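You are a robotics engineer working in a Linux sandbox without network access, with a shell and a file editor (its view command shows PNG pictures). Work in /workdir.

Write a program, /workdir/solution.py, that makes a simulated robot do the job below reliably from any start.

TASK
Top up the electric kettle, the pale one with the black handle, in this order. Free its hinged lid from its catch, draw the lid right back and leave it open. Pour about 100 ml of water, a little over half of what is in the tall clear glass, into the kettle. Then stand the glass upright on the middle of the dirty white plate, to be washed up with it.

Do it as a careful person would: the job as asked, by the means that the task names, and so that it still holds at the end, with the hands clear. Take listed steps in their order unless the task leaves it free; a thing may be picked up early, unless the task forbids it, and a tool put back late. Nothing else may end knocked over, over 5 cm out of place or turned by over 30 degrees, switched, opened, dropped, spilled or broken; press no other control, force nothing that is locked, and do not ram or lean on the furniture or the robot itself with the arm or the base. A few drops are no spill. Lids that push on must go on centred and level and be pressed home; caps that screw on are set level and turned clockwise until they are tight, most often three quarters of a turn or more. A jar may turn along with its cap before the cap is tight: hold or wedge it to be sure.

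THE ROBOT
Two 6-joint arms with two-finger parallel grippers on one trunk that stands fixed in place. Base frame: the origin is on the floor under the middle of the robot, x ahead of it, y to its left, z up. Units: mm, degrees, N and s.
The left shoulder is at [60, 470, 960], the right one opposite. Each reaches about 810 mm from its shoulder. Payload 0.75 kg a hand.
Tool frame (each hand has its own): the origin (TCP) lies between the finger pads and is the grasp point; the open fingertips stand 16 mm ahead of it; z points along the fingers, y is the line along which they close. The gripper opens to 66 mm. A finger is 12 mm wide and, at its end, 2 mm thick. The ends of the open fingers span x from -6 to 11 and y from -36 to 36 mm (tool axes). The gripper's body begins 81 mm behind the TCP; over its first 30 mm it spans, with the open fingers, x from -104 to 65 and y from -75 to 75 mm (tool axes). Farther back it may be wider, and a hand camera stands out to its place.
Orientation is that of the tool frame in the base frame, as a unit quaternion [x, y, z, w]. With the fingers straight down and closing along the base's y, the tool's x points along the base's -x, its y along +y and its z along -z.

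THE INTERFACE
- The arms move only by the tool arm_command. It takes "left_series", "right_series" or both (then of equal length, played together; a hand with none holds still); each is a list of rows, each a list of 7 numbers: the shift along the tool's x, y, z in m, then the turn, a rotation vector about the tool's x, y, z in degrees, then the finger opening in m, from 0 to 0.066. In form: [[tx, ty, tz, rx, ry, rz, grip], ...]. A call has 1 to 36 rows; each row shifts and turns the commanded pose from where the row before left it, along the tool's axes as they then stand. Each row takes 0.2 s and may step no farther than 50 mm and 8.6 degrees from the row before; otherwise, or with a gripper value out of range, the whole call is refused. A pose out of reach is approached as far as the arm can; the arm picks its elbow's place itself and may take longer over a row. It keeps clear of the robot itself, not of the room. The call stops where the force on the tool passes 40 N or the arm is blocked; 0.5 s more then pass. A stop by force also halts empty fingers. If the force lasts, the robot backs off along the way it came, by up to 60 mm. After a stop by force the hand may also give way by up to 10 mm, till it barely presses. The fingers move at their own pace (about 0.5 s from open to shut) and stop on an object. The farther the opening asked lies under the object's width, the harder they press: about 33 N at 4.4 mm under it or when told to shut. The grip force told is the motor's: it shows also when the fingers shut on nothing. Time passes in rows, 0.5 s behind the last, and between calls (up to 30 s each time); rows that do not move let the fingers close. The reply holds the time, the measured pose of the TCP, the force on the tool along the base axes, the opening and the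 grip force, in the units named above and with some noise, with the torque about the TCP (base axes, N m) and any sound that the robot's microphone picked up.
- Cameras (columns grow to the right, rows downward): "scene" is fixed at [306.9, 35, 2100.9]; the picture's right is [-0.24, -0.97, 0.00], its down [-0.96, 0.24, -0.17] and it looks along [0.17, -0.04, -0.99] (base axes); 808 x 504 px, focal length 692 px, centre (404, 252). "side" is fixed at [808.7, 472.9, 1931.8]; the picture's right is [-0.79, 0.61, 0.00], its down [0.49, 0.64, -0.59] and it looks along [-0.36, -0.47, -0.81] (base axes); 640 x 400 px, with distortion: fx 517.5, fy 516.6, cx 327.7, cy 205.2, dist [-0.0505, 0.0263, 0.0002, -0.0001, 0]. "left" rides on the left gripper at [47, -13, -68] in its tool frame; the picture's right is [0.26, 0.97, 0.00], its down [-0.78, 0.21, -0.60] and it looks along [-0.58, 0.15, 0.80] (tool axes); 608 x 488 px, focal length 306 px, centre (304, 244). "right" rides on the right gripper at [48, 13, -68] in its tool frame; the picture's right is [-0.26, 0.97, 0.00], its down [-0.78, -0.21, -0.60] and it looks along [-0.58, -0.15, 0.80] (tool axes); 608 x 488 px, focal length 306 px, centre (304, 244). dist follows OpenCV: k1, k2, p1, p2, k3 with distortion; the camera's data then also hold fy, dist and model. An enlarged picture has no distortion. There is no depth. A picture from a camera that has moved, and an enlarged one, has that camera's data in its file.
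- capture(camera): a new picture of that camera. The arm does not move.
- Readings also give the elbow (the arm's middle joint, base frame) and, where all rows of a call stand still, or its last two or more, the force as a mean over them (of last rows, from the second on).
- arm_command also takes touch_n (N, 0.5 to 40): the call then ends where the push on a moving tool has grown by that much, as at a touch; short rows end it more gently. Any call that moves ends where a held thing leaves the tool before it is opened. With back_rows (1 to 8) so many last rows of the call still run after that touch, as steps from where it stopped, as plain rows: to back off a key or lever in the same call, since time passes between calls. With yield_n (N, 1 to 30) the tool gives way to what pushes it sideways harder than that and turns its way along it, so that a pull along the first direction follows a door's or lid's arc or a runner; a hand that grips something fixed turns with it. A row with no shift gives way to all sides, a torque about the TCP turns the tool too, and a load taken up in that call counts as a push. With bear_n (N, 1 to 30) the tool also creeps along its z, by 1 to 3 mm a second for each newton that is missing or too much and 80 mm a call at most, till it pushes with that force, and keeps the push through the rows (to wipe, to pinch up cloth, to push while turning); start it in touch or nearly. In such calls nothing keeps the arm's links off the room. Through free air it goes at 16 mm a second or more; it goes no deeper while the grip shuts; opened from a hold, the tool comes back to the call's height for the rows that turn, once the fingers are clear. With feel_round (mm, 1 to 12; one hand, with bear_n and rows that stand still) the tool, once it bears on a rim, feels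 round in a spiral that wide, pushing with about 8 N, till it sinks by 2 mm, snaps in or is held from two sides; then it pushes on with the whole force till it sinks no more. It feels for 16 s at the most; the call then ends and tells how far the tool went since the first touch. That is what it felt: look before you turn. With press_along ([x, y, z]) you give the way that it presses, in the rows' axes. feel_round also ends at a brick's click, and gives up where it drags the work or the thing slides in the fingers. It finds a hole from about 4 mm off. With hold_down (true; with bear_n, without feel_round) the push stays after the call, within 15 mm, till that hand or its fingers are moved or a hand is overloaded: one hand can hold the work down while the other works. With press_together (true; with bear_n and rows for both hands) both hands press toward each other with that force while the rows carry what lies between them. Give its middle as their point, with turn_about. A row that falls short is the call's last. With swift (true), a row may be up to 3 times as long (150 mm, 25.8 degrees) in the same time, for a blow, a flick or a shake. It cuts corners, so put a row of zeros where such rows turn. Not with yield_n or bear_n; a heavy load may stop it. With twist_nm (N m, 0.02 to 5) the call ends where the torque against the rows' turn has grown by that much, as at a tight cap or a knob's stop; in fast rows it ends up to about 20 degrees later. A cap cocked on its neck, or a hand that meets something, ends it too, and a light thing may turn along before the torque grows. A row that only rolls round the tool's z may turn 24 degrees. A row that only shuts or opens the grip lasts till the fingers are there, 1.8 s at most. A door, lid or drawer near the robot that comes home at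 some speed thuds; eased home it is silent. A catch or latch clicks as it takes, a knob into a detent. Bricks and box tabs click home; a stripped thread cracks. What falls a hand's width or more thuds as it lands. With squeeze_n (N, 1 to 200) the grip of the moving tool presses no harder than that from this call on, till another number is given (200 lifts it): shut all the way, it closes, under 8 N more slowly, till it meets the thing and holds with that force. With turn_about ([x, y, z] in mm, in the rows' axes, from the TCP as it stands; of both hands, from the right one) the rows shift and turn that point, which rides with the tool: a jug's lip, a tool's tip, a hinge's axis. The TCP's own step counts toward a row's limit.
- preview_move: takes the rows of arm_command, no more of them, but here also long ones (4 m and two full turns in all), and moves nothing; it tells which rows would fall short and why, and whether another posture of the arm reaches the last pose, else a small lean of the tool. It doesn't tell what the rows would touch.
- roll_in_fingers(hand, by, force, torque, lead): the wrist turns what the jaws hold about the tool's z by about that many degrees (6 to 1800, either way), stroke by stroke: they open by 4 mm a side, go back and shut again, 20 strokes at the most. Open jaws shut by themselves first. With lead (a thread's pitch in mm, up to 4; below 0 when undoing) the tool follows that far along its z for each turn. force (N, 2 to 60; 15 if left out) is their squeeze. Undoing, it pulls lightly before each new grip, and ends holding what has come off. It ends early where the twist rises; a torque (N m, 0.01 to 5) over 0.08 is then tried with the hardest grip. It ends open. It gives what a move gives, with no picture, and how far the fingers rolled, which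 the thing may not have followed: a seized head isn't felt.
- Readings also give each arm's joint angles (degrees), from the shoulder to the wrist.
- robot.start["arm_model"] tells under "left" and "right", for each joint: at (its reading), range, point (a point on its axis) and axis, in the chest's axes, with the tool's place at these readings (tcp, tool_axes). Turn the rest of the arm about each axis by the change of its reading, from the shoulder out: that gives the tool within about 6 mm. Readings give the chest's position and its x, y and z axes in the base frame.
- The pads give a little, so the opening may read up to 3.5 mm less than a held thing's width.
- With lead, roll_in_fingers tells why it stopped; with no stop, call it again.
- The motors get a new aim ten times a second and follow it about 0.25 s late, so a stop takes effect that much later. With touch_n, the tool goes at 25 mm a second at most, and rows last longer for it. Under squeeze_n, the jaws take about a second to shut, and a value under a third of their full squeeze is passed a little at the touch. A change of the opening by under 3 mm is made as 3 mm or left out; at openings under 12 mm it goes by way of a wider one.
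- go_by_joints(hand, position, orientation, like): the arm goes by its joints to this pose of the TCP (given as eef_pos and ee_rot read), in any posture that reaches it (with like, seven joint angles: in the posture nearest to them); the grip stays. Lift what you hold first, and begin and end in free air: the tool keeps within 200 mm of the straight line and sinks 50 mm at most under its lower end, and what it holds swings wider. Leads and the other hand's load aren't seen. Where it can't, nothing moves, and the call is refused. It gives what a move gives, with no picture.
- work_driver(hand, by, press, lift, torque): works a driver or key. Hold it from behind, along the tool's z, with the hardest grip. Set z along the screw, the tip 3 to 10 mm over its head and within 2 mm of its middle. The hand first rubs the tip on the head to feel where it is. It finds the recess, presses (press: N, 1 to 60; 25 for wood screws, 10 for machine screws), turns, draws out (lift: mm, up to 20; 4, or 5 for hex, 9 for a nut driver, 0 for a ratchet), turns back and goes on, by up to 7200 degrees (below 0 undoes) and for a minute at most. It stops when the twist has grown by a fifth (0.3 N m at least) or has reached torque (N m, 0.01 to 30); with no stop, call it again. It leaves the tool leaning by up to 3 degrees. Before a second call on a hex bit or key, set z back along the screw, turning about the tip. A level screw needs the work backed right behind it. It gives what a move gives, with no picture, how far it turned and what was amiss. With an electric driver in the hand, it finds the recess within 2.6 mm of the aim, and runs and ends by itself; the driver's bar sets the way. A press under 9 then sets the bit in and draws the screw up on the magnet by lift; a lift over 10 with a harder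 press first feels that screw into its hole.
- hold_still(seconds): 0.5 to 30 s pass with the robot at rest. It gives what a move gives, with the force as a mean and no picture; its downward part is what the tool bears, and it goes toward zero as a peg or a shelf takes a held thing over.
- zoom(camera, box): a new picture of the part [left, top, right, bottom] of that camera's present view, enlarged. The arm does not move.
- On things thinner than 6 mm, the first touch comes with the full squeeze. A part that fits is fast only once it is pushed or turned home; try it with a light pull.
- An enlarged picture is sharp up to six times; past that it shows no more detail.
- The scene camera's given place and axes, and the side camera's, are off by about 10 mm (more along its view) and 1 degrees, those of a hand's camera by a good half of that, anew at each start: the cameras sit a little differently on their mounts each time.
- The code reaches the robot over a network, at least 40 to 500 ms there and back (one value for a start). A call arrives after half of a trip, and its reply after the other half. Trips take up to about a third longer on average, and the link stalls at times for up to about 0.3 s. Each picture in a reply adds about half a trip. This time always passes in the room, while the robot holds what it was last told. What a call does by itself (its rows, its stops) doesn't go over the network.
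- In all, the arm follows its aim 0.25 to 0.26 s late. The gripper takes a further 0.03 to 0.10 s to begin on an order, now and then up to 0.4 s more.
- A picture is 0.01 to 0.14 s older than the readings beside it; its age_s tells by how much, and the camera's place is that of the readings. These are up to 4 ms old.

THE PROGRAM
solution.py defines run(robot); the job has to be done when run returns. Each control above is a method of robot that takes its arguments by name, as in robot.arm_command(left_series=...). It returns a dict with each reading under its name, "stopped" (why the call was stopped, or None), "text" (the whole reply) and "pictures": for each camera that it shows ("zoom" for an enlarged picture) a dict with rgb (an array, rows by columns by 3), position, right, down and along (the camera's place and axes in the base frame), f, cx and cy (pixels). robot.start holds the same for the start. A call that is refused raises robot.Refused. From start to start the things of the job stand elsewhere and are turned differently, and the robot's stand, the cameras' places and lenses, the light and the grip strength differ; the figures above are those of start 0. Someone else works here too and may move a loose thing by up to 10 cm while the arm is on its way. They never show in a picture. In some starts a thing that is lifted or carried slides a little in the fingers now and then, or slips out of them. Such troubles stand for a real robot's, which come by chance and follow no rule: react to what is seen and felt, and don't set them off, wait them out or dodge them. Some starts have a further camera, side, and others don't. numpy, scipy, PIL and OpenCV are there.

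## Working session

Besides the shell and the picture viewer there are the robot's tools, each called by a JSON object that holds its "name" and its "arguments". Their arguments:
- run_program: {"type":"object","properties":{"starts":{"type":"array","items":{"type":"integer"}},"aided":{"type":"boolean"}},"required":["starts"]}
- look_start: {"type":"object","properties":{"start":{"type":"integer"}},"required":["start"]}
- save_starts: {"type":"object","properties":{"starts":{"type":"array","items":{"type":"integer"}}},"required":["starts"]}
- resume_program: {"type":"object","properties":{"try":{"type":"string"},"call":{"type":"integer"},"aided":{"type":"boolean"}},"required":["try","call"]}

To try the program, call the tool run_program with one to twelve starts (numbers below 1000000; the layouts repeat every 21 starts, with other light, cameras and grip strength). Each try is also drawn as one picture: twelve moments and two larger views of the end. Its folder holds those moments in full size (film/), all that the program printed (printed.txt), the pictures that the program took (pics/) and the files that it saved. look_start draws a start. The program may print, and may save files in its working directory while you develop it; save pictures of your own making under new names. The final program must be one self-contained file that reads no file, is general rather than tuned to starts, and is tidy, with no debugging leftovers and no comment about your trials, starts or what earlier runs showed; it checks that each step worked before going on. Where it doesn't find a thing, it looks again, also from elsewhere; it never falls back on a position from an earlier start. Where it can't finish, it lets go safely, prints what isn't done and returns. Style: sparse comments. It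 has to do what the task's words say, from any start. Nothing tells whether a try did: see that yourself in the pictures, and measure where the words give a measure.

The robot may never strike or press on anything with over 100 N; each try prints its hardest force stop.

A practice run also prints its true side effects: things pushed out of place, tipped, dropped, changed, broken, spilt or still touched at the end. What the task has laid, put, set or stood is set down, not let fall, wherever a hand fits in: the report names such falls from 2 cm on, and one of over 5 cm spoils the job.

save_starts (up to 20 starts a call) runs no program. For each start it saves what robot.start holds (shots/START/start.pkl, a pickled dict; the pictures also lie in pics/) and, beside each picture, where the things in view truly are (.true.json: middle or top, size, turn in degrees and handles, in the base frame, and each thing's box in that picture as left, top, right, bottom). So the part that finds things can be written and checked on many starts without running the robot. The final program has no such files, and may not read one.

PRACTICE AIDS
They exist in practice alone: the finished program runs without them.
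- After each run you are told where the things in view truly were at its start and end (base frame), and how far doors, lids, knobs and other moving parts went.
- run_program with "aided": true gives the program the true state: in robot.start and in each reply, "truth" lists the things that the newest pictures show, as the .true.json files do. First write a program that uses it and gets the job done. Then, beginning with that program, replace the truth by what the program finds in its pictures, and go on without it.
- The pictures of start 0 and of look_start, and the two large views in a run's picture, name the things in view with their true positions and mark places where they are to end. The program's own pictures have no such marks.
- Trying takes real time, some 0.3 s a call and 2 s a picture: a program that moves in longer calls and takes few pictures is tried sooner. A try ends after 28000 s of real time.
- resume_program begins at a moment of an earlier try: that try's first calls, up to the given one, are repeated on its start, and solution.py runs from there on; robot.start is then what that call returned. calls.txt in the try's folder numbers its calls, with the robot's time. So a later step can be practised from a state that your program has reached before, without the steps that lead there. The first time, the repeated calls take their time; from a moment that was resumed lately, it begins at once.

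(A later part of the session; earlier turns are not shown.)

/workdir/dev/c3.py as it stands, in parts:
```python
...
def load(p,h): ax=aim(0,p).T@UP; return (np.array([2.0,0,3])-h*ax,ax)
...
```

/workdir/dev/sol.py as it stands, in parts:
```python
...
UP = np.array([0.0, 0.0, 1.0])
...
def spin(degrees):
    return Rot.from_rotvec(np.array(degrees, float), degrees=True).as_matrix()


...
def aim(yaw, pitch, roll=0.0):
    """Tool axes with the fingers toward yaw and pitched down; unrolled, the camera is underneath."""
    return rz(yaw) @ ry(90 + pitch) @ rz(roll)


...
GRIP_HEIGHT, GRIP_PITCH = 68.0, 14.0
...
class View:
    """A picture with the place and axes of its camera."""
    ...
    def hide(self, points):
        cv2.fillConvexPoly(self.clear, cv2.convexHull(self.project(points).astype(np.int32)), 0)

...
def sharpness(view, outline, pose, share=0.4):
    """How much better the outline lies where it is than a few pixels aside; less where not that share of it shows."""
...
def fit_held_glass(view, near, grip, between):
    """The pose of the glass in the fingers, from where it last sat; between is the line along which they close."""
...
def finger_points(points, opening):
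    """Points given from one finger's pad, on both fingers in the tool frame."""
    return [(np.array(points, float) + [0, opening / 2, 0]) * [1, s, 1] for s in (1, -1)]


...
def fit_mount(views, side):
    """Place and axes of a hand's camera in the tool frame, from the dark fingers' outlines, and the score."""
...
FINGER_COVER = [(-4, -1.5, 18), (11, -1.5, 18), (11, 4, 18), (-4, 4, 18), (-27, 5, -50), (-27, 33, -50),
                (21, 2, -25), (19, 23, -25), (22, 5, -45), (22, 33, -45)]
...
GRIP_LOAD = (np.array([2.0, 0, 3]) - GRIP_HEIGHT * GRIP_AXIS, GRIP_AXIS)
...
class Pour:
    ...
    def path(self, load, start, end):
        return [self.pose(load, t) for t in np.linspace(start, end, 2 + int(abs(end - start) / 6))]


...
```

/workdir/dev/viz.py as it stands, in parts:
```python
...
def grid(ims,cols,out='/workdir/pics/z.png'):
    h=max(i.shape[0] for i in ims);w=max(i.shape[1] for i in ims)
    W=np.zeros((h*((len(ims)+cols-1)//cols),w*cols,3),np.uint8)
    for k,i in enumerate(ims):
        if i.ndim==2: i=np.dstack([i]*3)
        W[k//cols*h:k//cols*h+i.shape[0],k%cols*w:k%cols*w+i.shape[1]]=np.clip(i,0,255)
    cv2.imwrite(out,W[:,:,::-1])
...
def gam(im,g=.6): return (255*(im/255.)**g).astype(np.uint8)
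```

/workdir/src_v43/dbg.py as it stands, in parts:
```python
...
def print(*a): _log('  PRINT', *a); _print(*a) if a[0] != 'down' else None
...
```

```bash
cd /workdir; cat > dev/fin_slips.py <<'E'
# how the glass sat in the fingers in each hand picture of a run (tool frame taken as the world)
import sys,glob,json,os; sys.path.insert(0,'/workdir/dev')
import numpy as np, cv2
from sol import *
from multiprocessing import Pool
def pic(f):
    j=json.load(open(f[:-3]+'json')); j['rgb']=cv2.imread(f)[...,::-1].copy(); return View(j)
def one(d):
    F=sorted(glob.glob(d+'/pics/*.png'),key=lambda f:int(os.path.basename(f).split('_')[0]))
    z=next(i for i,f in enumerate(F) if 'zoom' in f); out=[]; R=aim(0,GRIP_PITCH); mounts={}
    for name,side in (('left',1),('right',-1)):
        H=[f for f in F if name in os.path.basename(f) and not os.path.basename(f).startswith('000')]
        mounts[name]=fit_mount([(pic(H[0]),30),(pic(H[1]),66)],side)[0]
    for f in F[z:]:
        name='left' if 'left' in os.path.basename(f) else 'right' if 'right' in os.path.basename(f) else None
        if not name: continue
        V=pic(f); V.eye,V.axes=R@mounts[name][0],R@mounts[name][1]
        for finger in finger_points(FINGER_COVER,60): V.hide(finger@R.T)
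        P=fit_held_glass(V,np.r_[R@GRIP_LOAD[0],0,0,0],np.zeros(3),R[:,1]); s=sharpness(V,held_outline,P)
        h=-P[:3]@(spin(P[3:])@UP)
        out.append(f'{os.path.basename(f)[:3]}{name[0]}:{h:.0f}' if s>.13 else '.')
    return d[-4:]+' '+' '.join(out)
if __name__=='__main__':
    with Pool(2) as P:
        for l in P.imap(one,sorted(glob.glob(f'/workdir/runs/{sys.argv[1]}_*'))): print(l,flush=True)
E
timeout 560 python3 dev/fin_slips.py 044
```

```text
1137 . . . . . . . . 105l:77 . 115l:69 119l:69 . 127l:69 . . 137l:73 141l:70 144l:70 148l:70 160l:70 . . . . 177l:70 . . . . . . . . . 223r:71 226r:71 230r:71 .
1138 . 063r:147 . . . . . . 106l:74 110l:75 116l:69 121l:71 . 129l:72 132l:72 136l:72 139l:71 143l:72 146l:70 149l:68 153l:69 156l:68 160l:70 172l:70 175l:70 179l:72 182l:71 185l:71 189l:68 192l:71 195l:72 199l:71 211r:120 . 218r:102 . . 230r:68 . . . 244r:68 248r:68 260r:145
1139 . . . . . . 096l:143 . . . 115l:71 120l:72 124l:71 127l:72 131l:72 . 138l:73 152l:73 . 159l:71 . . . . . . . 197r:69 200r:68 . 207r:68 211r:70 215r:69 .
1140 059r:163 . 072l:161 076l:161 . . 099l:164 . . . . 123l:71 128l:77 132l:125 . . . . 165l:71 168l:72 172l:71 175l:71 179l:71 191l:72 195l:73 198l:68 201l:69 204l:71 208l:68 219r:118 . . . 235r:71 239r:71 243r:71 246r:72 249r:72 253r:72 .
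1141 060r:154 . 072l:71 . . 095l:69 . . . . 119r:71 123r:71 127r:71 131r:71 134r:71 138r:72 141r:72 145r:71 148r:71 152r:71 167r:71 171r:71 174r:71 178r:72 181r:71 184r:68 188r:71 .
1142 . 063r:125 . . . 095l:71 . . 109l:70 . 118l:71 121l:71 125l:71 129l:72 132l:71 136l:71 140l:73 152l:72 . 159l:72 162l:72 . . . . 193r:69 196r:69 . . 206r:68 210r:69 214r:69 .
1143 . . 072l:165 . . . . . . . 118l:70 121l:71 125l:69 128l:70 132l:71 135l:70 138l:68 142l:73 156l:71 159l:71 163l:71 166l:71 169l:68 173l:68 . . . . . 203r:69 . 210r:70 213r:73 . .
1144 . 063r:148 071l:158 . . . . . . . 120r:71 123r:69 127r:71 . . 137r:72 140r:72 . . . . 170l:72 174l:71 178l:71 . . 188l:72 191l:71 194l:72 198l:72 201l:71 204l:72 207l:74 211l:72 215l:71 226l:72 230l:72 233l:72 236l:71 239l:72 242l:69 246l:69 249l:71 252l:71 255l:76 259l:72 262l:71 275r:142 . . . 292r:68 295r:69 299r:71 302r:71 . 309r:67 .
1145 . . 073l:161 . . 093l:129 . . 106l:71 109l:75 117l:69 122l:69 126l:72 130l:67 133l:68 137l:67 140l:69 144l:68 147l:69 151l:71 163l:70 166l:68 170l:69 173l:69 176l:70 180l:69 183l:69 186l:69 . . . . 216r:70 . . 226r:69 229r:72 233r:72 .
1146 . . 073l:162 . . 096l:161 . 105l:83 109l:71 . 119l:71 124l:72 128l:72 131l:72 135l:72 138l:72 142l:72 146l:75 160l:73 163l:72 167l:76 170l:73 173l:71 177l:71 189r:147 . . . 206r:72 209r:72 . . 219r:69 223r:72 .
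1147 . . . . . . 101l:154 . . . 119l:69 123l:68 127l:69 131l:69 134l:69 . 141l:75 . 148l:69 . 155l:68 158l:71 161l:71 165l:72 177l:71 180l:70 183l:71 187l:68 190l:70 193l:72 . 200l:71 203l:71 . . . . 232r:72 . 239r:74 . 245r:71 249r:70 260r:153
1148 . . . . . 099l:110 . . . . 122r:71 127r:71 130r:71 134r:72 . . . . . . 170l:72 173l:72 177l:69 180l:72 183l:72 . 190l:68 193l:69 197l:69 201l:68 204l:68 208l:72 223l:68 . . 233l:72 236l:73 240l:69 243l:71 246l:73 . 253l:68 . . . . 280r:72 284r:71 . 291r:71 294r:68 298r:68 .
```

```bash
cd /workdir; python3 - <<'E'
import sys,glob,os,cv2; sys.path.insert(0,'dev')
from viz import grid,gam
ims=[]
for run,a,b in (('1140',120,166),('1144',120,141)):
    for f in sorted(glob.glob(f'runs/044_start{run}/pics/*.png')):
        n=os.path.basename(f)
        if a<=int(n[:3])<=b and ('left' in n or 'right' in n):
            im=cv2.resize(gam(cv2.imread(f)[...,::-1].copy(),.75),None,fx=.65,fy=.65)[::-1,::-1].copy(); cv2.putText(im,run+' '+n[:-4],(4,22),0,.7,(255,255,0),2); ims.append(im)
print(len(ims)); grid(ims,5)
E
```

```text
15
```

View /workdir/pics/z.png

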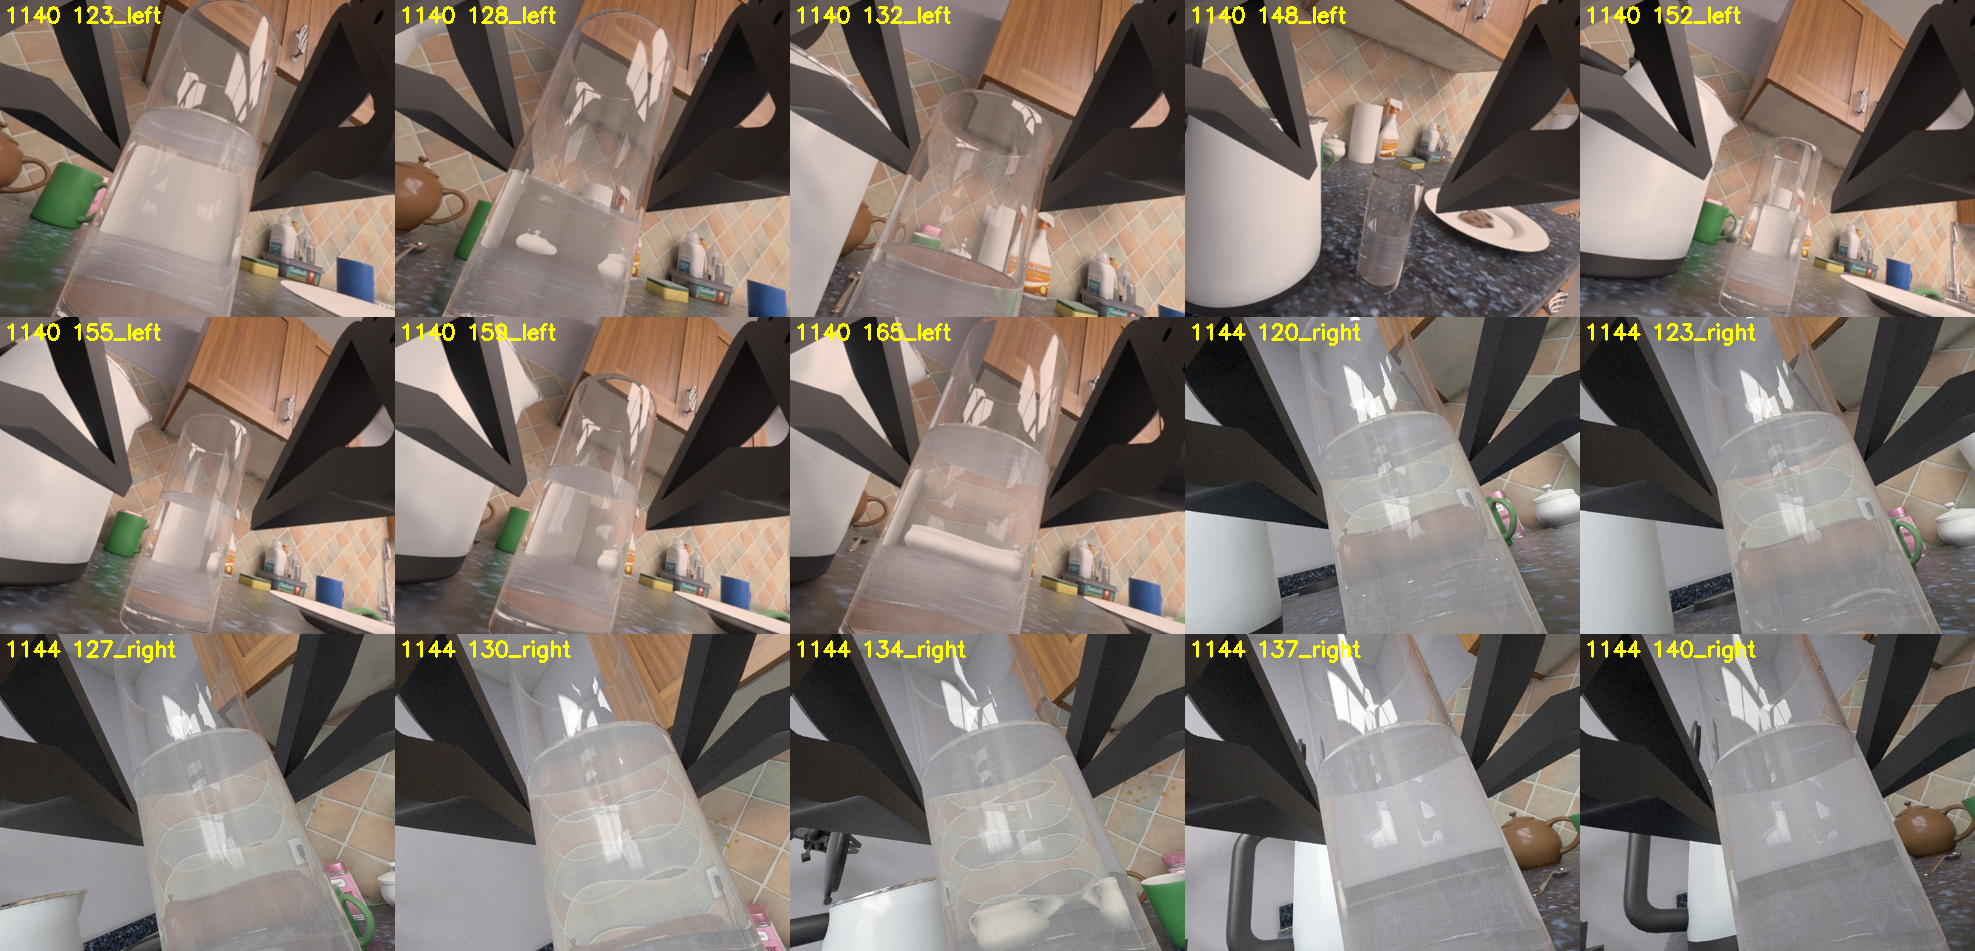

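{"name": "run_program", "arguments": {"starts": [1149,1150,1151,1152,1153,1154,1155,1156,1157]}}

```text
start 1149: the program ran to its end; ended at 413 s after 169 calls; force stops 0; side effects: none; picture: runs/045_start1149/film.png
truly, at the start (base frame, mm): kettle lid middle [409.0, 105.0, 1109.0], turned to -0.0 degrees (shut 0.0, open 82.0); tall glass middle [487.0, -61.0, 985.0], turned -113.0 degrees; electric kettle middle [425.0, 128.0, 1008.0], turned 57.0 degrees; plate top [430.0, -270.0, 916.0], turned -90.0 degrees; dinner plate middle [430.0, -270.0, 922.0], turned -90.0 degrees; dish brush middle [560.0, -455.0, 930.0], turned -82.0 degrees; dial middle [570.0, 670.0, 958.0], turned to 0.0 degrees (shut 0.0, open 355.0); fork middle [625.0, -455.0, 921.0], turned -87.0 degrees; kitchen timer middle [570.0, 670.0, 927.0], turned -65.0 degrees; cutlery drawer middle [489.0, -369.0, 774.0], slid to 0.0 (shut 0.0, open 420.0)
truly, at the end (base frame, mm): kettle lid middle [435.0, 143.0, 1166.0], turned to 81.9 degrees (shut 0.0, open 82.0); tall glass middle [428.0, -271.0, 991.0], turned -158.0 degrees; electric kettle middle [423.0, 124.0, 1008.0], turned 56.0 degrees; plate top [430.0, -270.0, 916.0], turned -90.0 degrees; dish brush middle [560.0, -455.0, 930.0], turned -82.0 degrees; dinner plate middle [430.0, -270.0, 922.0], turned -90.0 degrees; dial middle [570.0, 670.0, 958.0], turned to 0.0 degrees (shut 0.0, open 355.0); fork middle [625.0, -455.0, 921.0], turned -87.0 degrees; kitchen timer middle [570.0, 670.0, 927.0], turned -65.0 degrees
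truly, parts that move: kettle lid turns from 0 (shut) to 82 (open) degrees: -0 at the start, -0 to 82 on the way, 81.9 at the end; dial turns from 0 (shut) to 355 (open) degrees: 0 at the start, 0 to 0 on the way, 0 at the end; cutlery drawer slides from 0 (shut) to 420 (open) mm: 0 at the start, 0 to 0 on the way, 0 at the end; kettle switch turns from 0 (shut) to 14 (open) degrees: -0 at the start, -0 to -0 on the way, 0 at the end

start 1150: the program ran to its end; ended at 571 s after 245 calls; force stops 0; side effects: none; picture: runs/045_start1150/film.png
truly, at the start (base frame, mm): kettle lid middle [369.0, 92.0, 1109.0], turned to -0.0 degrees (shut 0.0, open 82.0); tall glass middle [532.0, -69.0, 985.0], turned -117.0 degrees; electric kettle middle [361.0, 65.0, 1008.0], turned -105.0 degrees; plate top [430.0, -320.0, 916.0], turned -90.0 degrees; dinner plate middle [430.0, -320.0, 922.0], turned -90.0 degrees; dish brush middle [560.0, -505.0, 930.0], turned -82.0 degrees; dial middle [570.0, 620.0, 958.0], turned to 0.0 degrees (shut 0.0, open 355.0); kitchen timer middle [570.0, 620.0, 927.0], turned -65.0 degrees; fork middle [625.0, -505.0, 921.0], turned -87.0 degrees; cutlery drawer middle [489.0, -418.0, 774.0], slid to 0.0 (shut 0.0, open 420.0)
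truly, at the end (base frame, mm): kettle lid middle [356.0, 44.0, 1166.0], turned to 81.9 degrees (shut 0.0, open 82.0); tall glass middle [421.0, -320.0, 991.0], turned -174.0 degrees; electric kettle middle [360.0, 66.0, 1008.0], turned -105.0 degrees; plate top [430.0, -320.0, 916.0], turned -90.0 degrees; dinner plate middle [430.0, -320.0, 922.0], turned -90.0 degrees; dish brush middle [560.0, -505.0, 930.0], turned -82.0 degrees; dial middle [570.0, 620.0, 958.0], turned to 0.0 degrees (shut 0.0, open 355.0); kitchen timer middle [570.0, 620.0, 927.0], turned -65.0 degrees; fork middle [625.0, -505.0, 921.0], turned -87.0 degrees
truly, parts that move: kettle lid turns from 0 (shut) to 82 (open) degrees: -0 at the start, -0 to 82 on the way, 81.9 at the end; dial turns from 0 (shut) to 355 (open) degrees: 0 at the start, 0 to 0 on the way, 0 at the end; cutlery drawer slides from 0 (shut) to 420 (open) mm: 0 at the start, 0 to 0 on the way, 0 at the end; kettle switch turns from 0 (shut) to 14 (open) degrees: -0 at the start, -0 to -0 on the way, 0 at the end

start 1151: the program ran to its end; ended at 506 s after 251 calls; force stops 0; side effects: none; picture: runs/045_start1151/film.png
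truly, at the start (base frame, mm): kettle lid middle [530.0, 213.0, 1109.0], turned to -0.0 degrees (shut 0.0, open 82.0); tall glass middle [604.0, -50.0, 985.0], turned 76.0 degrees; electric kettle middle [547.0, 191.0, 1008.0], turned -50.0 degrees; plate top [530.0, -270.0, 916.0], turned -90.0 degrees; dinner plate middle [530.0, -270.0, 922.0], turned -90.0 degrees; dish brush middle [660.0, -455.0, 930.0], turned -82.0 degrees
truly, at the end (base frame, mm): kettle lid middle [564.0, 173.0, 1166.0], turned to 82.0 degrees (shut 0.0, open 82.0); tall glass middle [529.0, -272.0, 991.0], turned 53.0 degrees; electric kettle middle [549.0, 189.0, 1008.0], turned -49.0 degrees; plate top [530.0, -270.0, 916.0], turned -90.0 degrees; dinner plate middle [530.0, -270.0, 922.0], turned -90.0 degrees; dish brush middle [660.0, -455.0, 930.0], turned -82.0 degrees
truly, parts that move: kettle lid turns from 0 (shut) to 82 (open) degrees: -0 at the start, -0 to 82 on the way, 82 at the end; kettle switch turns from 0 (shut) to 14 (open) degrees: -0 at the start, -0 to -0 on the way, 0 at the end; dial turns from 0 (shut) to 355 (open) degrees: 0 at the start, 0 to 0 on the way, 0 at the end

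start 1152: the program ran to its end; ended at 322 s after 159 calls; force stops 0; side effects: none; picture: runs/045_start1152/film.png
truly, at the start (base frame, mm): kettle lid middle [475.0, 115.0, 1109.0], turned to -0.0 degrees (shut 0.0, open 82.0); tall glass middle [441.0, -75.0, 985.0], turned -99.0 degrees; electric kettle middle [476.0, 143.0, 1008.0], turned 88.0 degrees; plate top [430.0, -320.0, 916.0], turned -90.0 degrees; dinner plate middle [430.0, -320.0, 922.0], turned -90.0 degrees; dish brush middle [560.0, -505.0, 930.0], turned -82.0 degrees; dial middle [570.0, 620.0, 958.0], turned to 0.0 degrees (shut 0.0, open 355.0); kitchen timer middle [570.0, 620.0, 927.0], turned -65.0 degrees; fork middle [625.0, -505.0, 921.0], turned -87.0 degrees; cutlery drawer middle [489.0, -418.0, 774.0], slid to 0.0 (shut 0.0, open 420.0)
truly, at the end (base frame, mm): kettle lid middle [474.0, 168.0, 1166.0], turned to 81.8 degrees (shut 0.0, open 82.0); tall glass middle [430.0, -320.0, 991.0], turned -158.0 degrees; electric kettle middle [473.0, 146.0, 1008.0], turned 88.0 degrees; plate top [430.0, -320.0, 916.0], turned -90.0 degrees; dinner plate middle [430.0, -320.0, 922.0], turned -90.0 degrees; dish brush middle [560.0, -505.0, 930.0], turned -82.0 degrees; dial middle [570.0, 620.0, 958.0], turned to 0.0 degrees (shut 0.0, open 355.0); kitchen timer middle [570.0, 620.0, 927.0], turned -65.0 degrees; fork middle [625.0, -505.0, 921.0], turned -87.0 degrees
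truly, parts that move: kettle lid turns from 0 (shut) to 82 (open) degrees: -0 at the start, -0 to 82 on the way, 81.8 at the end; dial turns from 0 (shut) to 355 (open) degrees: 0 at the start, 0 to 0 on the way, 0 at the end; cutlery drawer slides from 0 (shut) to 420 (open) mm: 0 at the start, 0 to 0 on the way, 0 at the end; kettle switch turns from 0 (shut) to 14 (open) degrees: -0 at the start, -0 to -0 on the way, 0 at the end

start 1153: the program ran to its end; ended at 355 s after 163 calls; force stops 0; side effects: none; picture: runs/045_start1153/film.png
truly, at the start (base frame, mm): kettle lid middle [459.0, -8.0, 1109.0], turned to -0.0 degrees (shut 0.0, open 82.0); tall glass middle [390.0, -185.0, 985.0], turned -13.0 degrees; electric kettle middle [450.0, 18.0, 1008.0], turned 111.0 degrees; plate top [430.0, -370.0, 916.0], turned -90.0 degrees; dinner plate middle [430.0, -370.0, 922.0], turned -90.0 degrees; dial middle [570.0, 570.0, 958.0], turned to 0.0 degrees (shut 0.0, open 355.0); dish brush middle [560.0, -555.0, 930.0], turned -82.0 degrees; kitchen timer middle [570.0, 570.0, 927.0], turned -65.0 degrees; fork middle [625.0, -555.0, 921.0], turned -87.0 degrees; cutlery drawer middle [489.0, -468.0, 774.0], slid to 0.0 (shut 0.0, open 420.0)
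truly, at the end (base frame, mm): kettle lid middle [443.0, 43.0, 1166.0], turned to 81.8 degrees (shut 0.0, open 82.0); tall glass middle [429.0, -371.0, 991.0], turned -47.0 degrees; electric kettle middle [451.0, 23.0, 1008.0], turned 109.0 degrees; plate top [430.0, -370.0, 916.0], turned -90.0 degrees; dinner plate middle [430.0, -370.0, 922.0], turned -90.0 degrees; dial middle [570.0, 570.0, 958.0], turned to 0.0 degrees (shut 0.0, open 355.0); kitchen timer middle [570.0, 570.0, 927.0], turned -65.0 degrees; dish brush middle [560.0, -555.0, 930.0], turned -82.0 degrees; fork middle [625.0, -555.0, 921.0], turned -87.0 degrees
truly, parts that move: kettle lid turns from 0 (shut) to 82 (open) degrees: -0 at the start, -0 to 82 on the way, 81.8 at the end; dial turns from 0 (shut) to 355 (open) degrees: 0 at the start, 0 to 0 on the way, 0 at the end; cutlery drawer slides from 0 (shut) to 420 (open) mm: 0 at the start, 0 to 0 on the way, 0 at the end; kettle switch turns from 0 (shut) to 14 (open) degrees: -0 at the start, -0 to -0 on the way, 0 at the end; first china cupboard door turns from 0 (shut) to 100 (open) degrees: 0 at the start, 0 to 0 on the way, 0 at the end

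start 1154: the program ran to its end; ended at 331 s after 169 calls; force stops 0; side effects: none; picture: runs/045_start1154/film.png
truly, at the start (base frame, mm): kettle lid middle [382.0, 110.0, 1109.0], turned to -0.0 degrees (shut 0.0, open 82.0); tall glass middle [481.0, -110.0, 985.0], turned -89.0 degrees; electric kettle middle [410.0, 109.0, 1008.0], turned 1.0 degrees; plate top [430.0, -370.0, 916.0], turned -90.0 degrees; dinner plate middle [430.0, -370.0, 922.0], turned -90.0 degrees; dial middle [570.0, 570.0, 958.0], turned to 0.0 degrees (shut 0.0, open 355.0); dish brush middle [560.0, -555.0, 930.0], turned -82.0 degrees; kitchen timer middle [570.0, 570.0, 927.0], turned -65.0 degrees; fork middle [625.0, -555.0, 921.0], turned -87.0 degrees; cutlery drawer middle [489.0, -468.0, 774.0], slid to 0.0 (shut 0.0, open 420.0)
truly, at the end (base frame, mm): kettle lid middle [431.0, 114.0, 1166.0], turned to 81.8 degrees (shut 0.0, open 82.0); tall glass middle [426.0, -370.0, 991.0], turned -84.0 degrees; electric kettle middle [409.0, 113.0, 1008.0], turned 1.0 degrees; plate top [430.0, -370.0, 916.0], turned -90.0 degrees; dinner plate middle [430.0, -370.0, 922.0], turned -90.0 degrees; dial middle [570.0, 570.0, 958.0], turned to 0.0 degrees (shut 0.0, open 355.0); dish brush middle [560.0, -555.0, 930.0], turned -82.0 degrees; kitchen timer middle [570.0, 570.0, 927.0], turned -65.0 degrees; fork middle [625.0, -555.0, 921.0], turned -87.0 degrees
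truly, parts that move: kettle lid turns from 0 (shut) to 82 (open) degrees: -0 at the start, -0 to 82 on the way, 81.8 at the end; dial turns from 0 (shut) to 355 (open) degrees: 0 at the start, 0 to 0 on the way, 0 at the end; cutlery drawer slides from 0 (shut) to 420 (open) mm: 0 at the start, 0 to 0 on the way, 0 at the end; kettle switch turns from 0 (shut) to 14 (open) degrees: -0 at the start, -0 to -0 on the way, 0 at the end

start 1155: the program ran to its end; ended at 607 s after 282 calls; force stops 0; side effects: none; picture: runs/045_start1155/film.png
truly, at the start (base frame, mm): kettle lid middle [582.0, 210.0, 1109.0], turned to -0.0 degrees (shut 0.0, open 82.0); tall glass middle [626.0, -21.0, 985.0], turned -46.0 degrees; electric kettle middle [588.0, 182.0, 1008.0], turned -76.0 degrees; plate top [558.0, -247.0, 916.0], turned -84.0 degrees; dinner plate middle [558.0, -247.0, 922.0], turned -84.0 degrees
truly, at the end (base frame, mm): kettle lid middle [596.0, 158.0, 1166.0], turned to 81.9 degrees (shut 0.0, open 82.0); tall glass middle [555.0, -249.0, 991.0], turned -58.0 degrees; electric kettle middle [590.0, 179.0, 1008.0], turned -76.0 degrees; plate top [558.0, -247.0, 916.0], turned -84.0 degrees; dinner plate middle [558.0, -247.0, 922.0], turned -84.0 degrees
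truly, parts that move: kettle lid turns from 0 (shut) to 82 (open) degrees: -0 at the start, -0 to 82 on the way, 81.9 at the end; kettle switch turns from 0 (shut) to 14 (open) degrees: -0 at the start, -0 to -0 on the way, 0 at the end; cutlery drawer slides from 0 (shut) to 420 (open) mm: 0 at the start, 0 to 0 on the way, 0 at the end

start 1156: the program ran to its end; ended at 563 s after 259 calls; force stops 0; side effects: none; picture: runs/045_start1156/film.png
truly, at the start (base frame, mm): kettle lid middle [589.0, 206.0, 1109.0], turned to -0.0 degrees (shut 0.0, open 82.0); tall glass middle [591.0, -119.0, 985.0], turned 101.0 degrees; electric kettle middle [580.0, 179.0, 1008.0], turned -106.0 degrees; plate top [530.0, -370.0, 916.0], turned -90.0 degrees; dinner plate middle [530.0, -370.0, 922.0], turned -90.0 degrees; kettle switch middle [481.0, 182.0, 932.0], turned to -0.0 degrees (shut 0.0, open 14.0); dial middle [670.0, 570.0, 958.0], turned to 0.0 degrees (shut 0.0, open 355.0); dish brush middle [660.0, -555.0, 930.0], turned -82.0 degrees; kitchen timer middle [670.0, 570.0, 927.0], turned -65.0 degrees
truly, at the end (base frame, mm): kettle lid middle [570.0, 160.0, 1166.0], turned to 82.0 degrees (shut 0.0, open 82.0); tall glass middle [530.0, -370.0, 991.0], turned 79.0 degrees; electric kettle middle [575.0, 181.0, 1008.0], turned -106.0 degrees; plate top [530.0, -370.0, 916.0], turned -90.0 degrees; dinner plate middle [530.0, -370.0, 922.0], turned -90.0 degrees; dial middle [670.0, 570.0, 958.0], turned to 0.0 degrees (shut 0.0, open 355.0); kettle switch middle [476.0, 185.0, 932.0], turned to 0.0 degrees (shut 0.0, open 14.0)
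truly, parts that move: kettle lid turns from 0 (shut) to 82 (open) degrees: -0 at the start, -0 to 82 on the way, 82 at the end; kettle switch turns from 0 (shut) to 14 (open) degrees: -0 at the start, -0 to -0 on the way, 0 at the end; dial turns from 0 (shut) to 355 (open) degrees: 0 at the start, 0 to 0 on the way, 0 at the end; cutlery drawer slides from 0 (shut) to 420 (open) mm: 0 at the start, 0 to 0 on the way, 0 at the end

start 1157: the program ran to its end; ended at 608 s after 288 calls; force stops 0; side effects: none; picture: runs/045_start1157/film.png
truly, at the start (base frame, mm): kettle lid middle [524.0, 277.0, 1109.0], turned to -0.0 degrees (shut 0.0, open 82.0); tall glass middle [577.0, -19.0, 985.0], turned 53.0 degrees; electric kettle middle [501.0, 260.0, 1008.0], turned -141.0 degrees; plate top [530.0, -270.0, 916.0], turned -90.0 degrees; kettle switch middle [422.0, 321.0, 932.0], turned to -0.0 degrees (shut 0.0, open 14.0); dinner plate middle [530.0, -270.0, 922.0], turned -90.0 degrees; dish brush middle [660.0, -455.0, 930.0], turned -82.0 degrees
truly, at the end (base frame, mm): kettle lid middle [488.0, 244.0, 1166.0], turned to 81.9 degrees (shut 0.0, open 82.0); tall glass middle [529.0, -271.0, 991.0], turned -6.0 degrees; electric kettle middle [504.0, 259.0, 1008.0], turned -138.0 degrees; plate top [530.0, -270.0, 916.0], turned -90.0 degrees; kettle switch middle [422.0, 315.0, 932.0], turned to 0.0 degrees (shut 0.0, open 14.0); dinner plate middle [530.0, -270.0, 922.0], turned -90.0 degrees; dish brush middle [660.0, -455.0, 930.0], turned -82.0 degrees
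truly, parts that move: kettle lid turns from 0 (shut) to 82 (open) degrees: -0 at the start, -0 to 82 on the way, 81.9 at the end; kettle switch turns from 0 (shut) to 14 (open) degrees: -0 at the start, -0 to -0 on the way, 0 at the end; cutlery drawer slides from 0 (shut) to 420 (open) mm: 0 at the start, 0 to 0 on the way, 0 at the end; dial turns from 0 (shut) to 355 (open) degrees: 0 at the start, 0 to 0 on the way, 0 at the end
```

```bash
cd /workdir; for d in runs/045_*; do echo "$d: $(cat $d/printed.txt | head -3)"; cmp $d/solution.py solution.py; done; cmp runs/044_start1137/solution.py solution.py; python3 dev/fin_ml.py 045; timeout 400 python3 dev/fin_slips.py 045
```

```text
runs/045_start1149: 
runs/045_start1150: 
runs/045_start1151: 
runs/045_start1152: 
runs/045_start1153: 
runs/045_start1154: 
runs/045_start1155: 
runs/045_start1156: 
runs/045_start1157: 
start1149 before 178 (s0.32) after 72 (s0.25) poured 106
start1150 before 177 (s0.29) after 74 (s0.28) poured 103
start1151 before 176 (s0.30) after 76 (s0.27) poured 100
start1152 before 177 (s0.33) after 73 (s0.26) poured 104
start1153 before 177 (s0.34) after 75 (s0.28) poured 102
start1154 before 175 (s0.29) after 71 (s0.27) poured 105
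start1155 before 175 (s0.32) after 73 (s0.26) poured 103
start1156 before 178 (s0.31) after 83 (s0.27) poured 95
start1157 before 175 (s0.32) after 71 (s0.27) poured 105
1149 . . 075l:69 079l:162 . . 102l:73 . . . . 125r:70 128r:71 132r:71 135r:71 139r:71 143r:71 146r:71 149r:71 153r:70 167r:71 171r:71 . 178r:68 181r:71 185r:71 .
1150 . 064r:147 . . . . 100l:160 . . . . 123r:73 126r:72 130r:72 133r:73 136r:73 . . . . 167l:71 171l:70 175l:72 178l:71 182l:71 186l:71 197l:72 201l:71 204l:70 207l:70 210l:70 . . . . 241r:74 245r:73 249r:74 . 255r:74 . 262r:71 266r:71 .
1151 . . 073l:160 . . 093l:162 . . . . 117r:71 121r:71 125r:73 128r:71 131r:72 . . . . 159l:70 163l:70 167l:72 170l:71 174l:69 177l:71 180l:71 184l:70 187l:70 191l:77 203l:70 207l:72 210l:73 213l:71 217l:75 220l:74 223l:78 226l:77 . . . . 254r:71 . 261r:71 264r:70 267r:70 271r:72 .
1152 . . . . . . 101r:146 . . . 118r:71 121r:71 125r:72 129r:71 132r:72 135r:72 139r:70 151r:72 155r:71 158r:69 162r:71 165r:72 169r:72 .
1153 060r:149 064r:126 072l:75 . . 098r:158 . . . . 120r:68 123r:68 . . . 137r:70 141r:71 145r:70 . . 164r:70 168r:72 171r:68 175r:70 186r:145
1154 059r:161 063r:152 072l:160 . . . . . . . . 126r:71 130r:70 134r:70 137r:71 141r:69 144r:69 148r:69 160r:68 164r:72 167r:72 171r:68 . . . .
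1155 . . 073l:163 077l:158 . . 095l:160 099l:162 . . 117l:160 121l:144 . . . . 144r:71 148r:71 152r:71 155r:71 . . . . 189l:71 192l:72 196l:68 199l:71 . 206l:71 209l:70 213l:70 216l:70 220l:72 233l:70 . . 243l:69 . 249l:69 253l:69 256l:71 . . . 278r:72 285r:71 288r:73 292r:71 . 298r:70 302r:71 .
1156 060r:160 . . . . 096l:163 . . . . 118r:73 122r:73 126r:73 129r:72 . . . . 160l:71 164l:71 168l:73 171l:67 175l:70 178l:69 181l:71 185l:70 188l:73 191l:73 195l:74 206l:72 210l:67 213l:68 216l:70 220l:68 223l:68 226l:73 229l:73 233l:71 . . . . 263r:72 266r:72 . 273r:72 276r:71 280r:69 290r:161
```

View /workdir/pics/z.png

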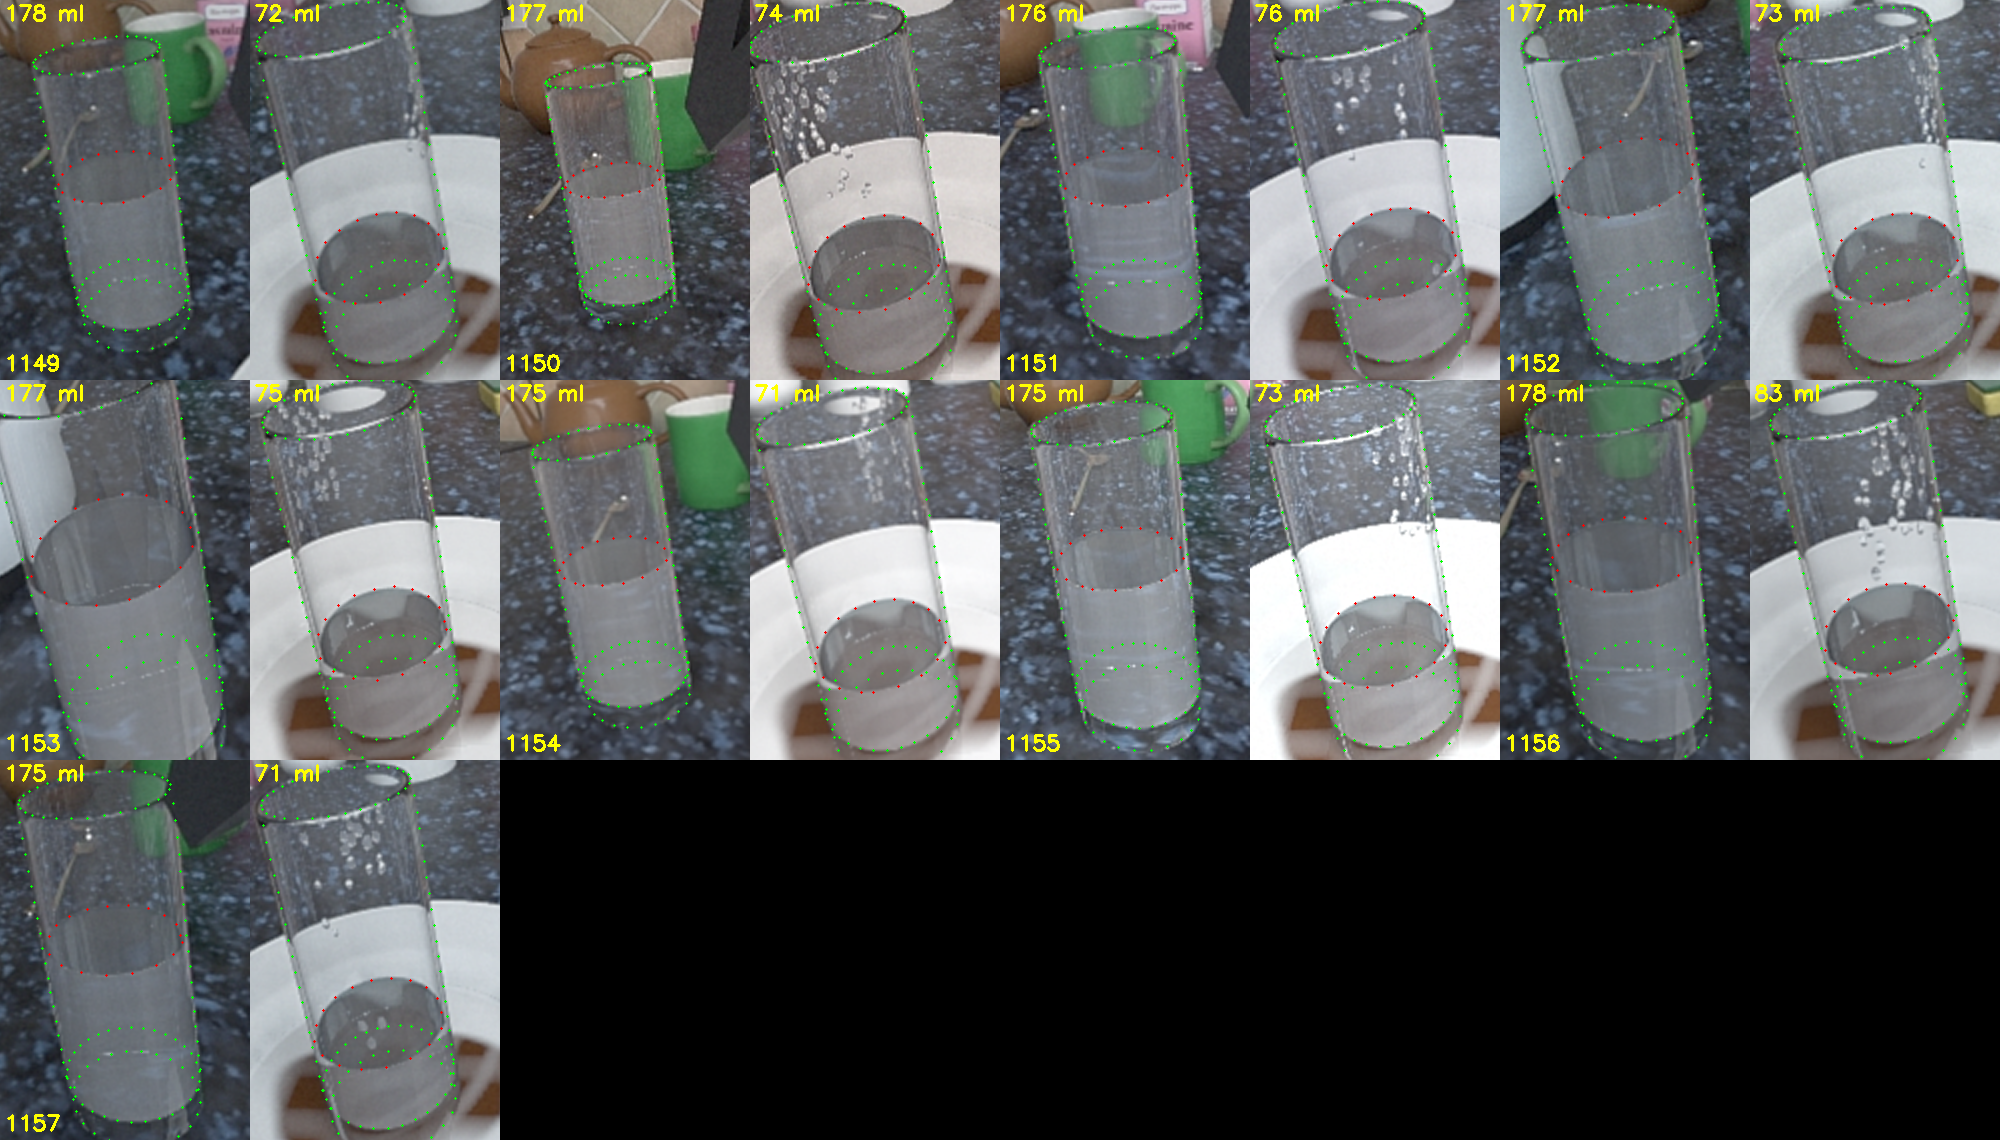

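```bash
cd /workdir; python3 - <<'E'
import sys,glob,os,cv2; sys.path.insert(0,'dev')
import fin_slips
print(fin_slips.one('/workdir/runs/045_start1157'))
from viz import grid,gam
ims=[]
for run,a,b in (('1155',70,126),('1157',70,175)):
    for f in sorted(glob.glob(f'runs/045_start{run}/pics/*.png')):
        n=os.path.basename(f)
        if a<=int(n[:3])<=b and ('left' in n or 'right' in n):
            im=cv2.resize(gam(cv2.imread(f)[...,::-1].copy(),.75),None,fx=.5,fy=.5)[::-1,::-1].copy(); cv2.putText(im,run+' '+n[:-4],(4,22),0,.7,(255,255,0),2); ims.append(im)
print(len(ims)); grid(ims,6)
E
```

```text
1157 . 064r:140 . . . . . . . . 121l:70 126l:96 137l:148 . . . 153l:67 158l:99 167l:146 . . . 183l:71 186l:70 . 193l:69 197l:68 200l:70 203l:70 207l:72 210l:70 213l:69 216l:69 220l:69 232l:70 236l:72 239l:73 . . 249l:72 252l:71 255l:73 258l:72 262l:71 . . . . . . . . 307r:69 . .
30
```

View /workdir/pics/z.png

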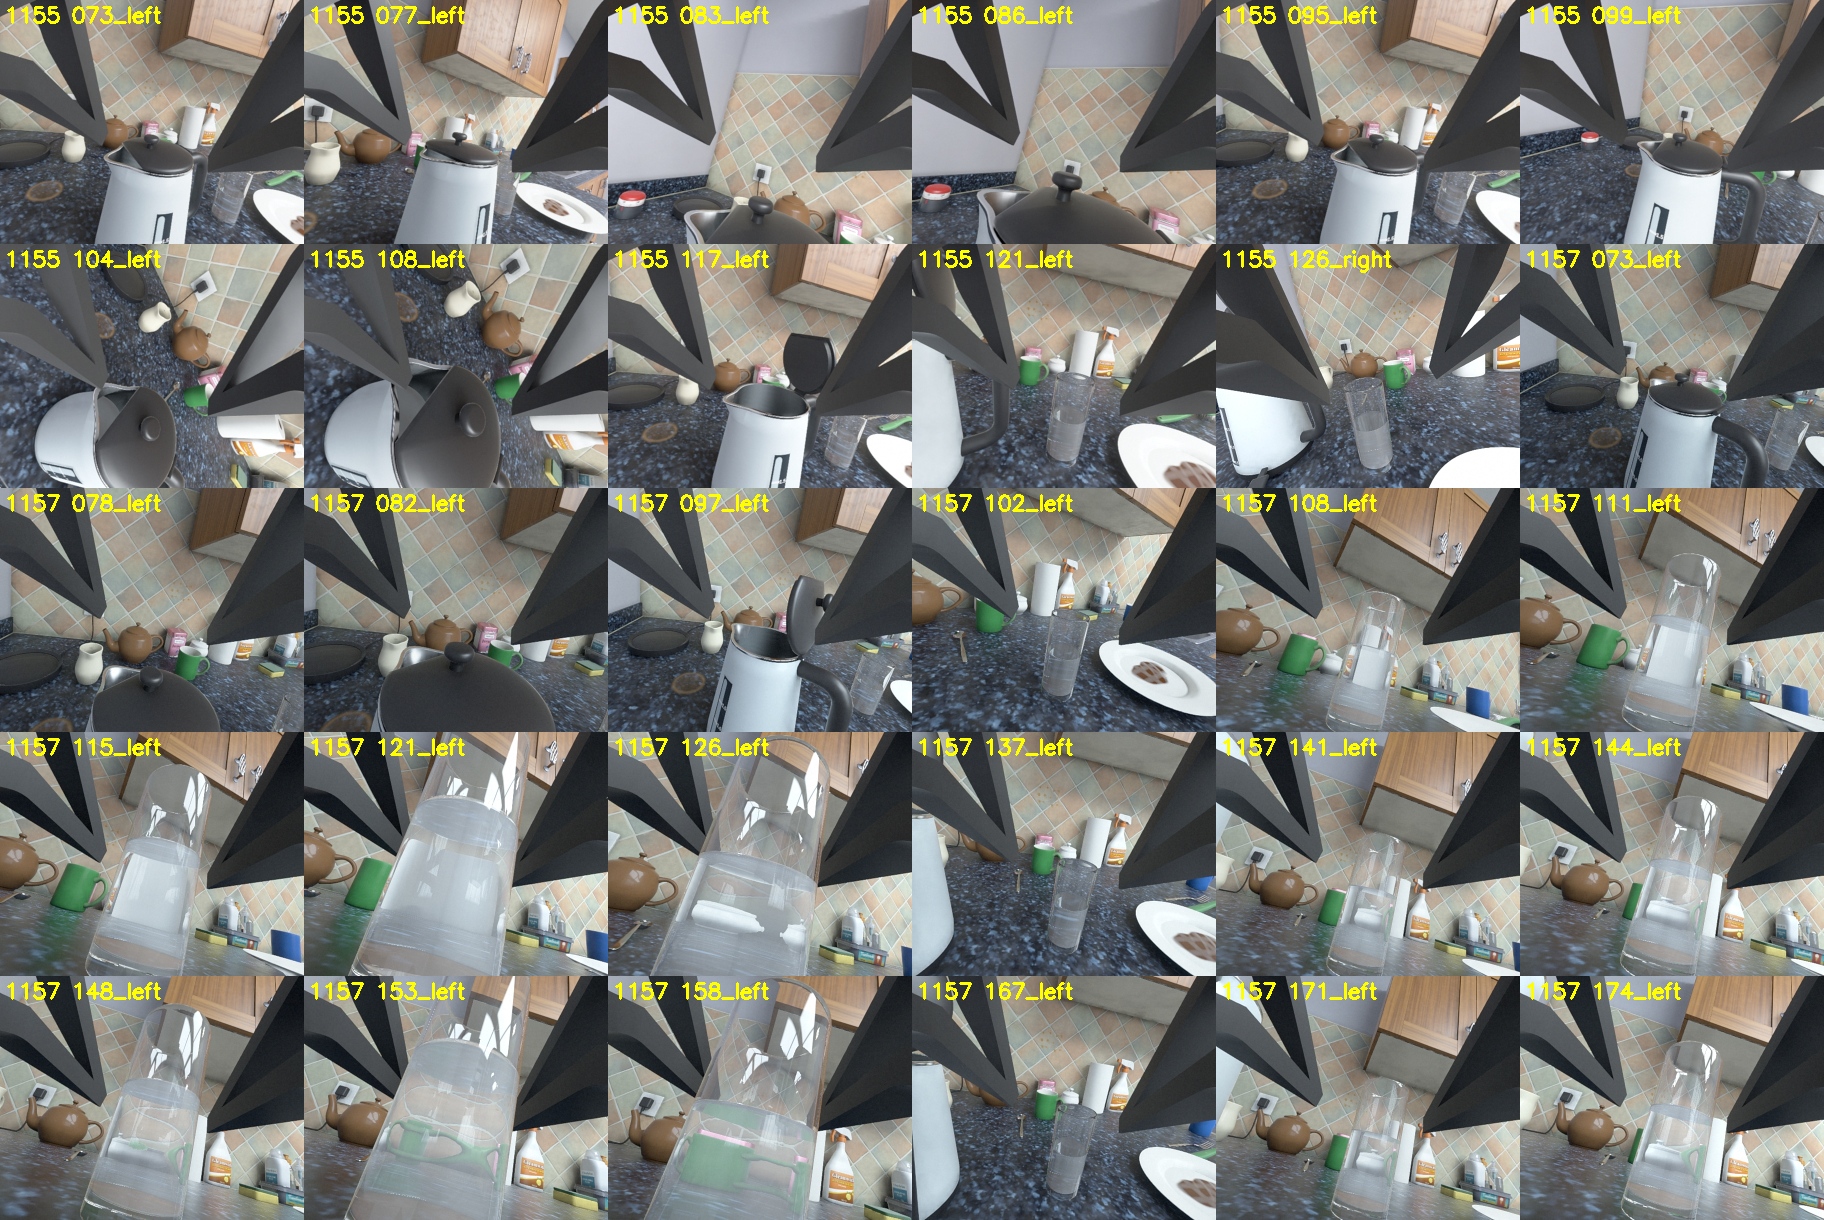

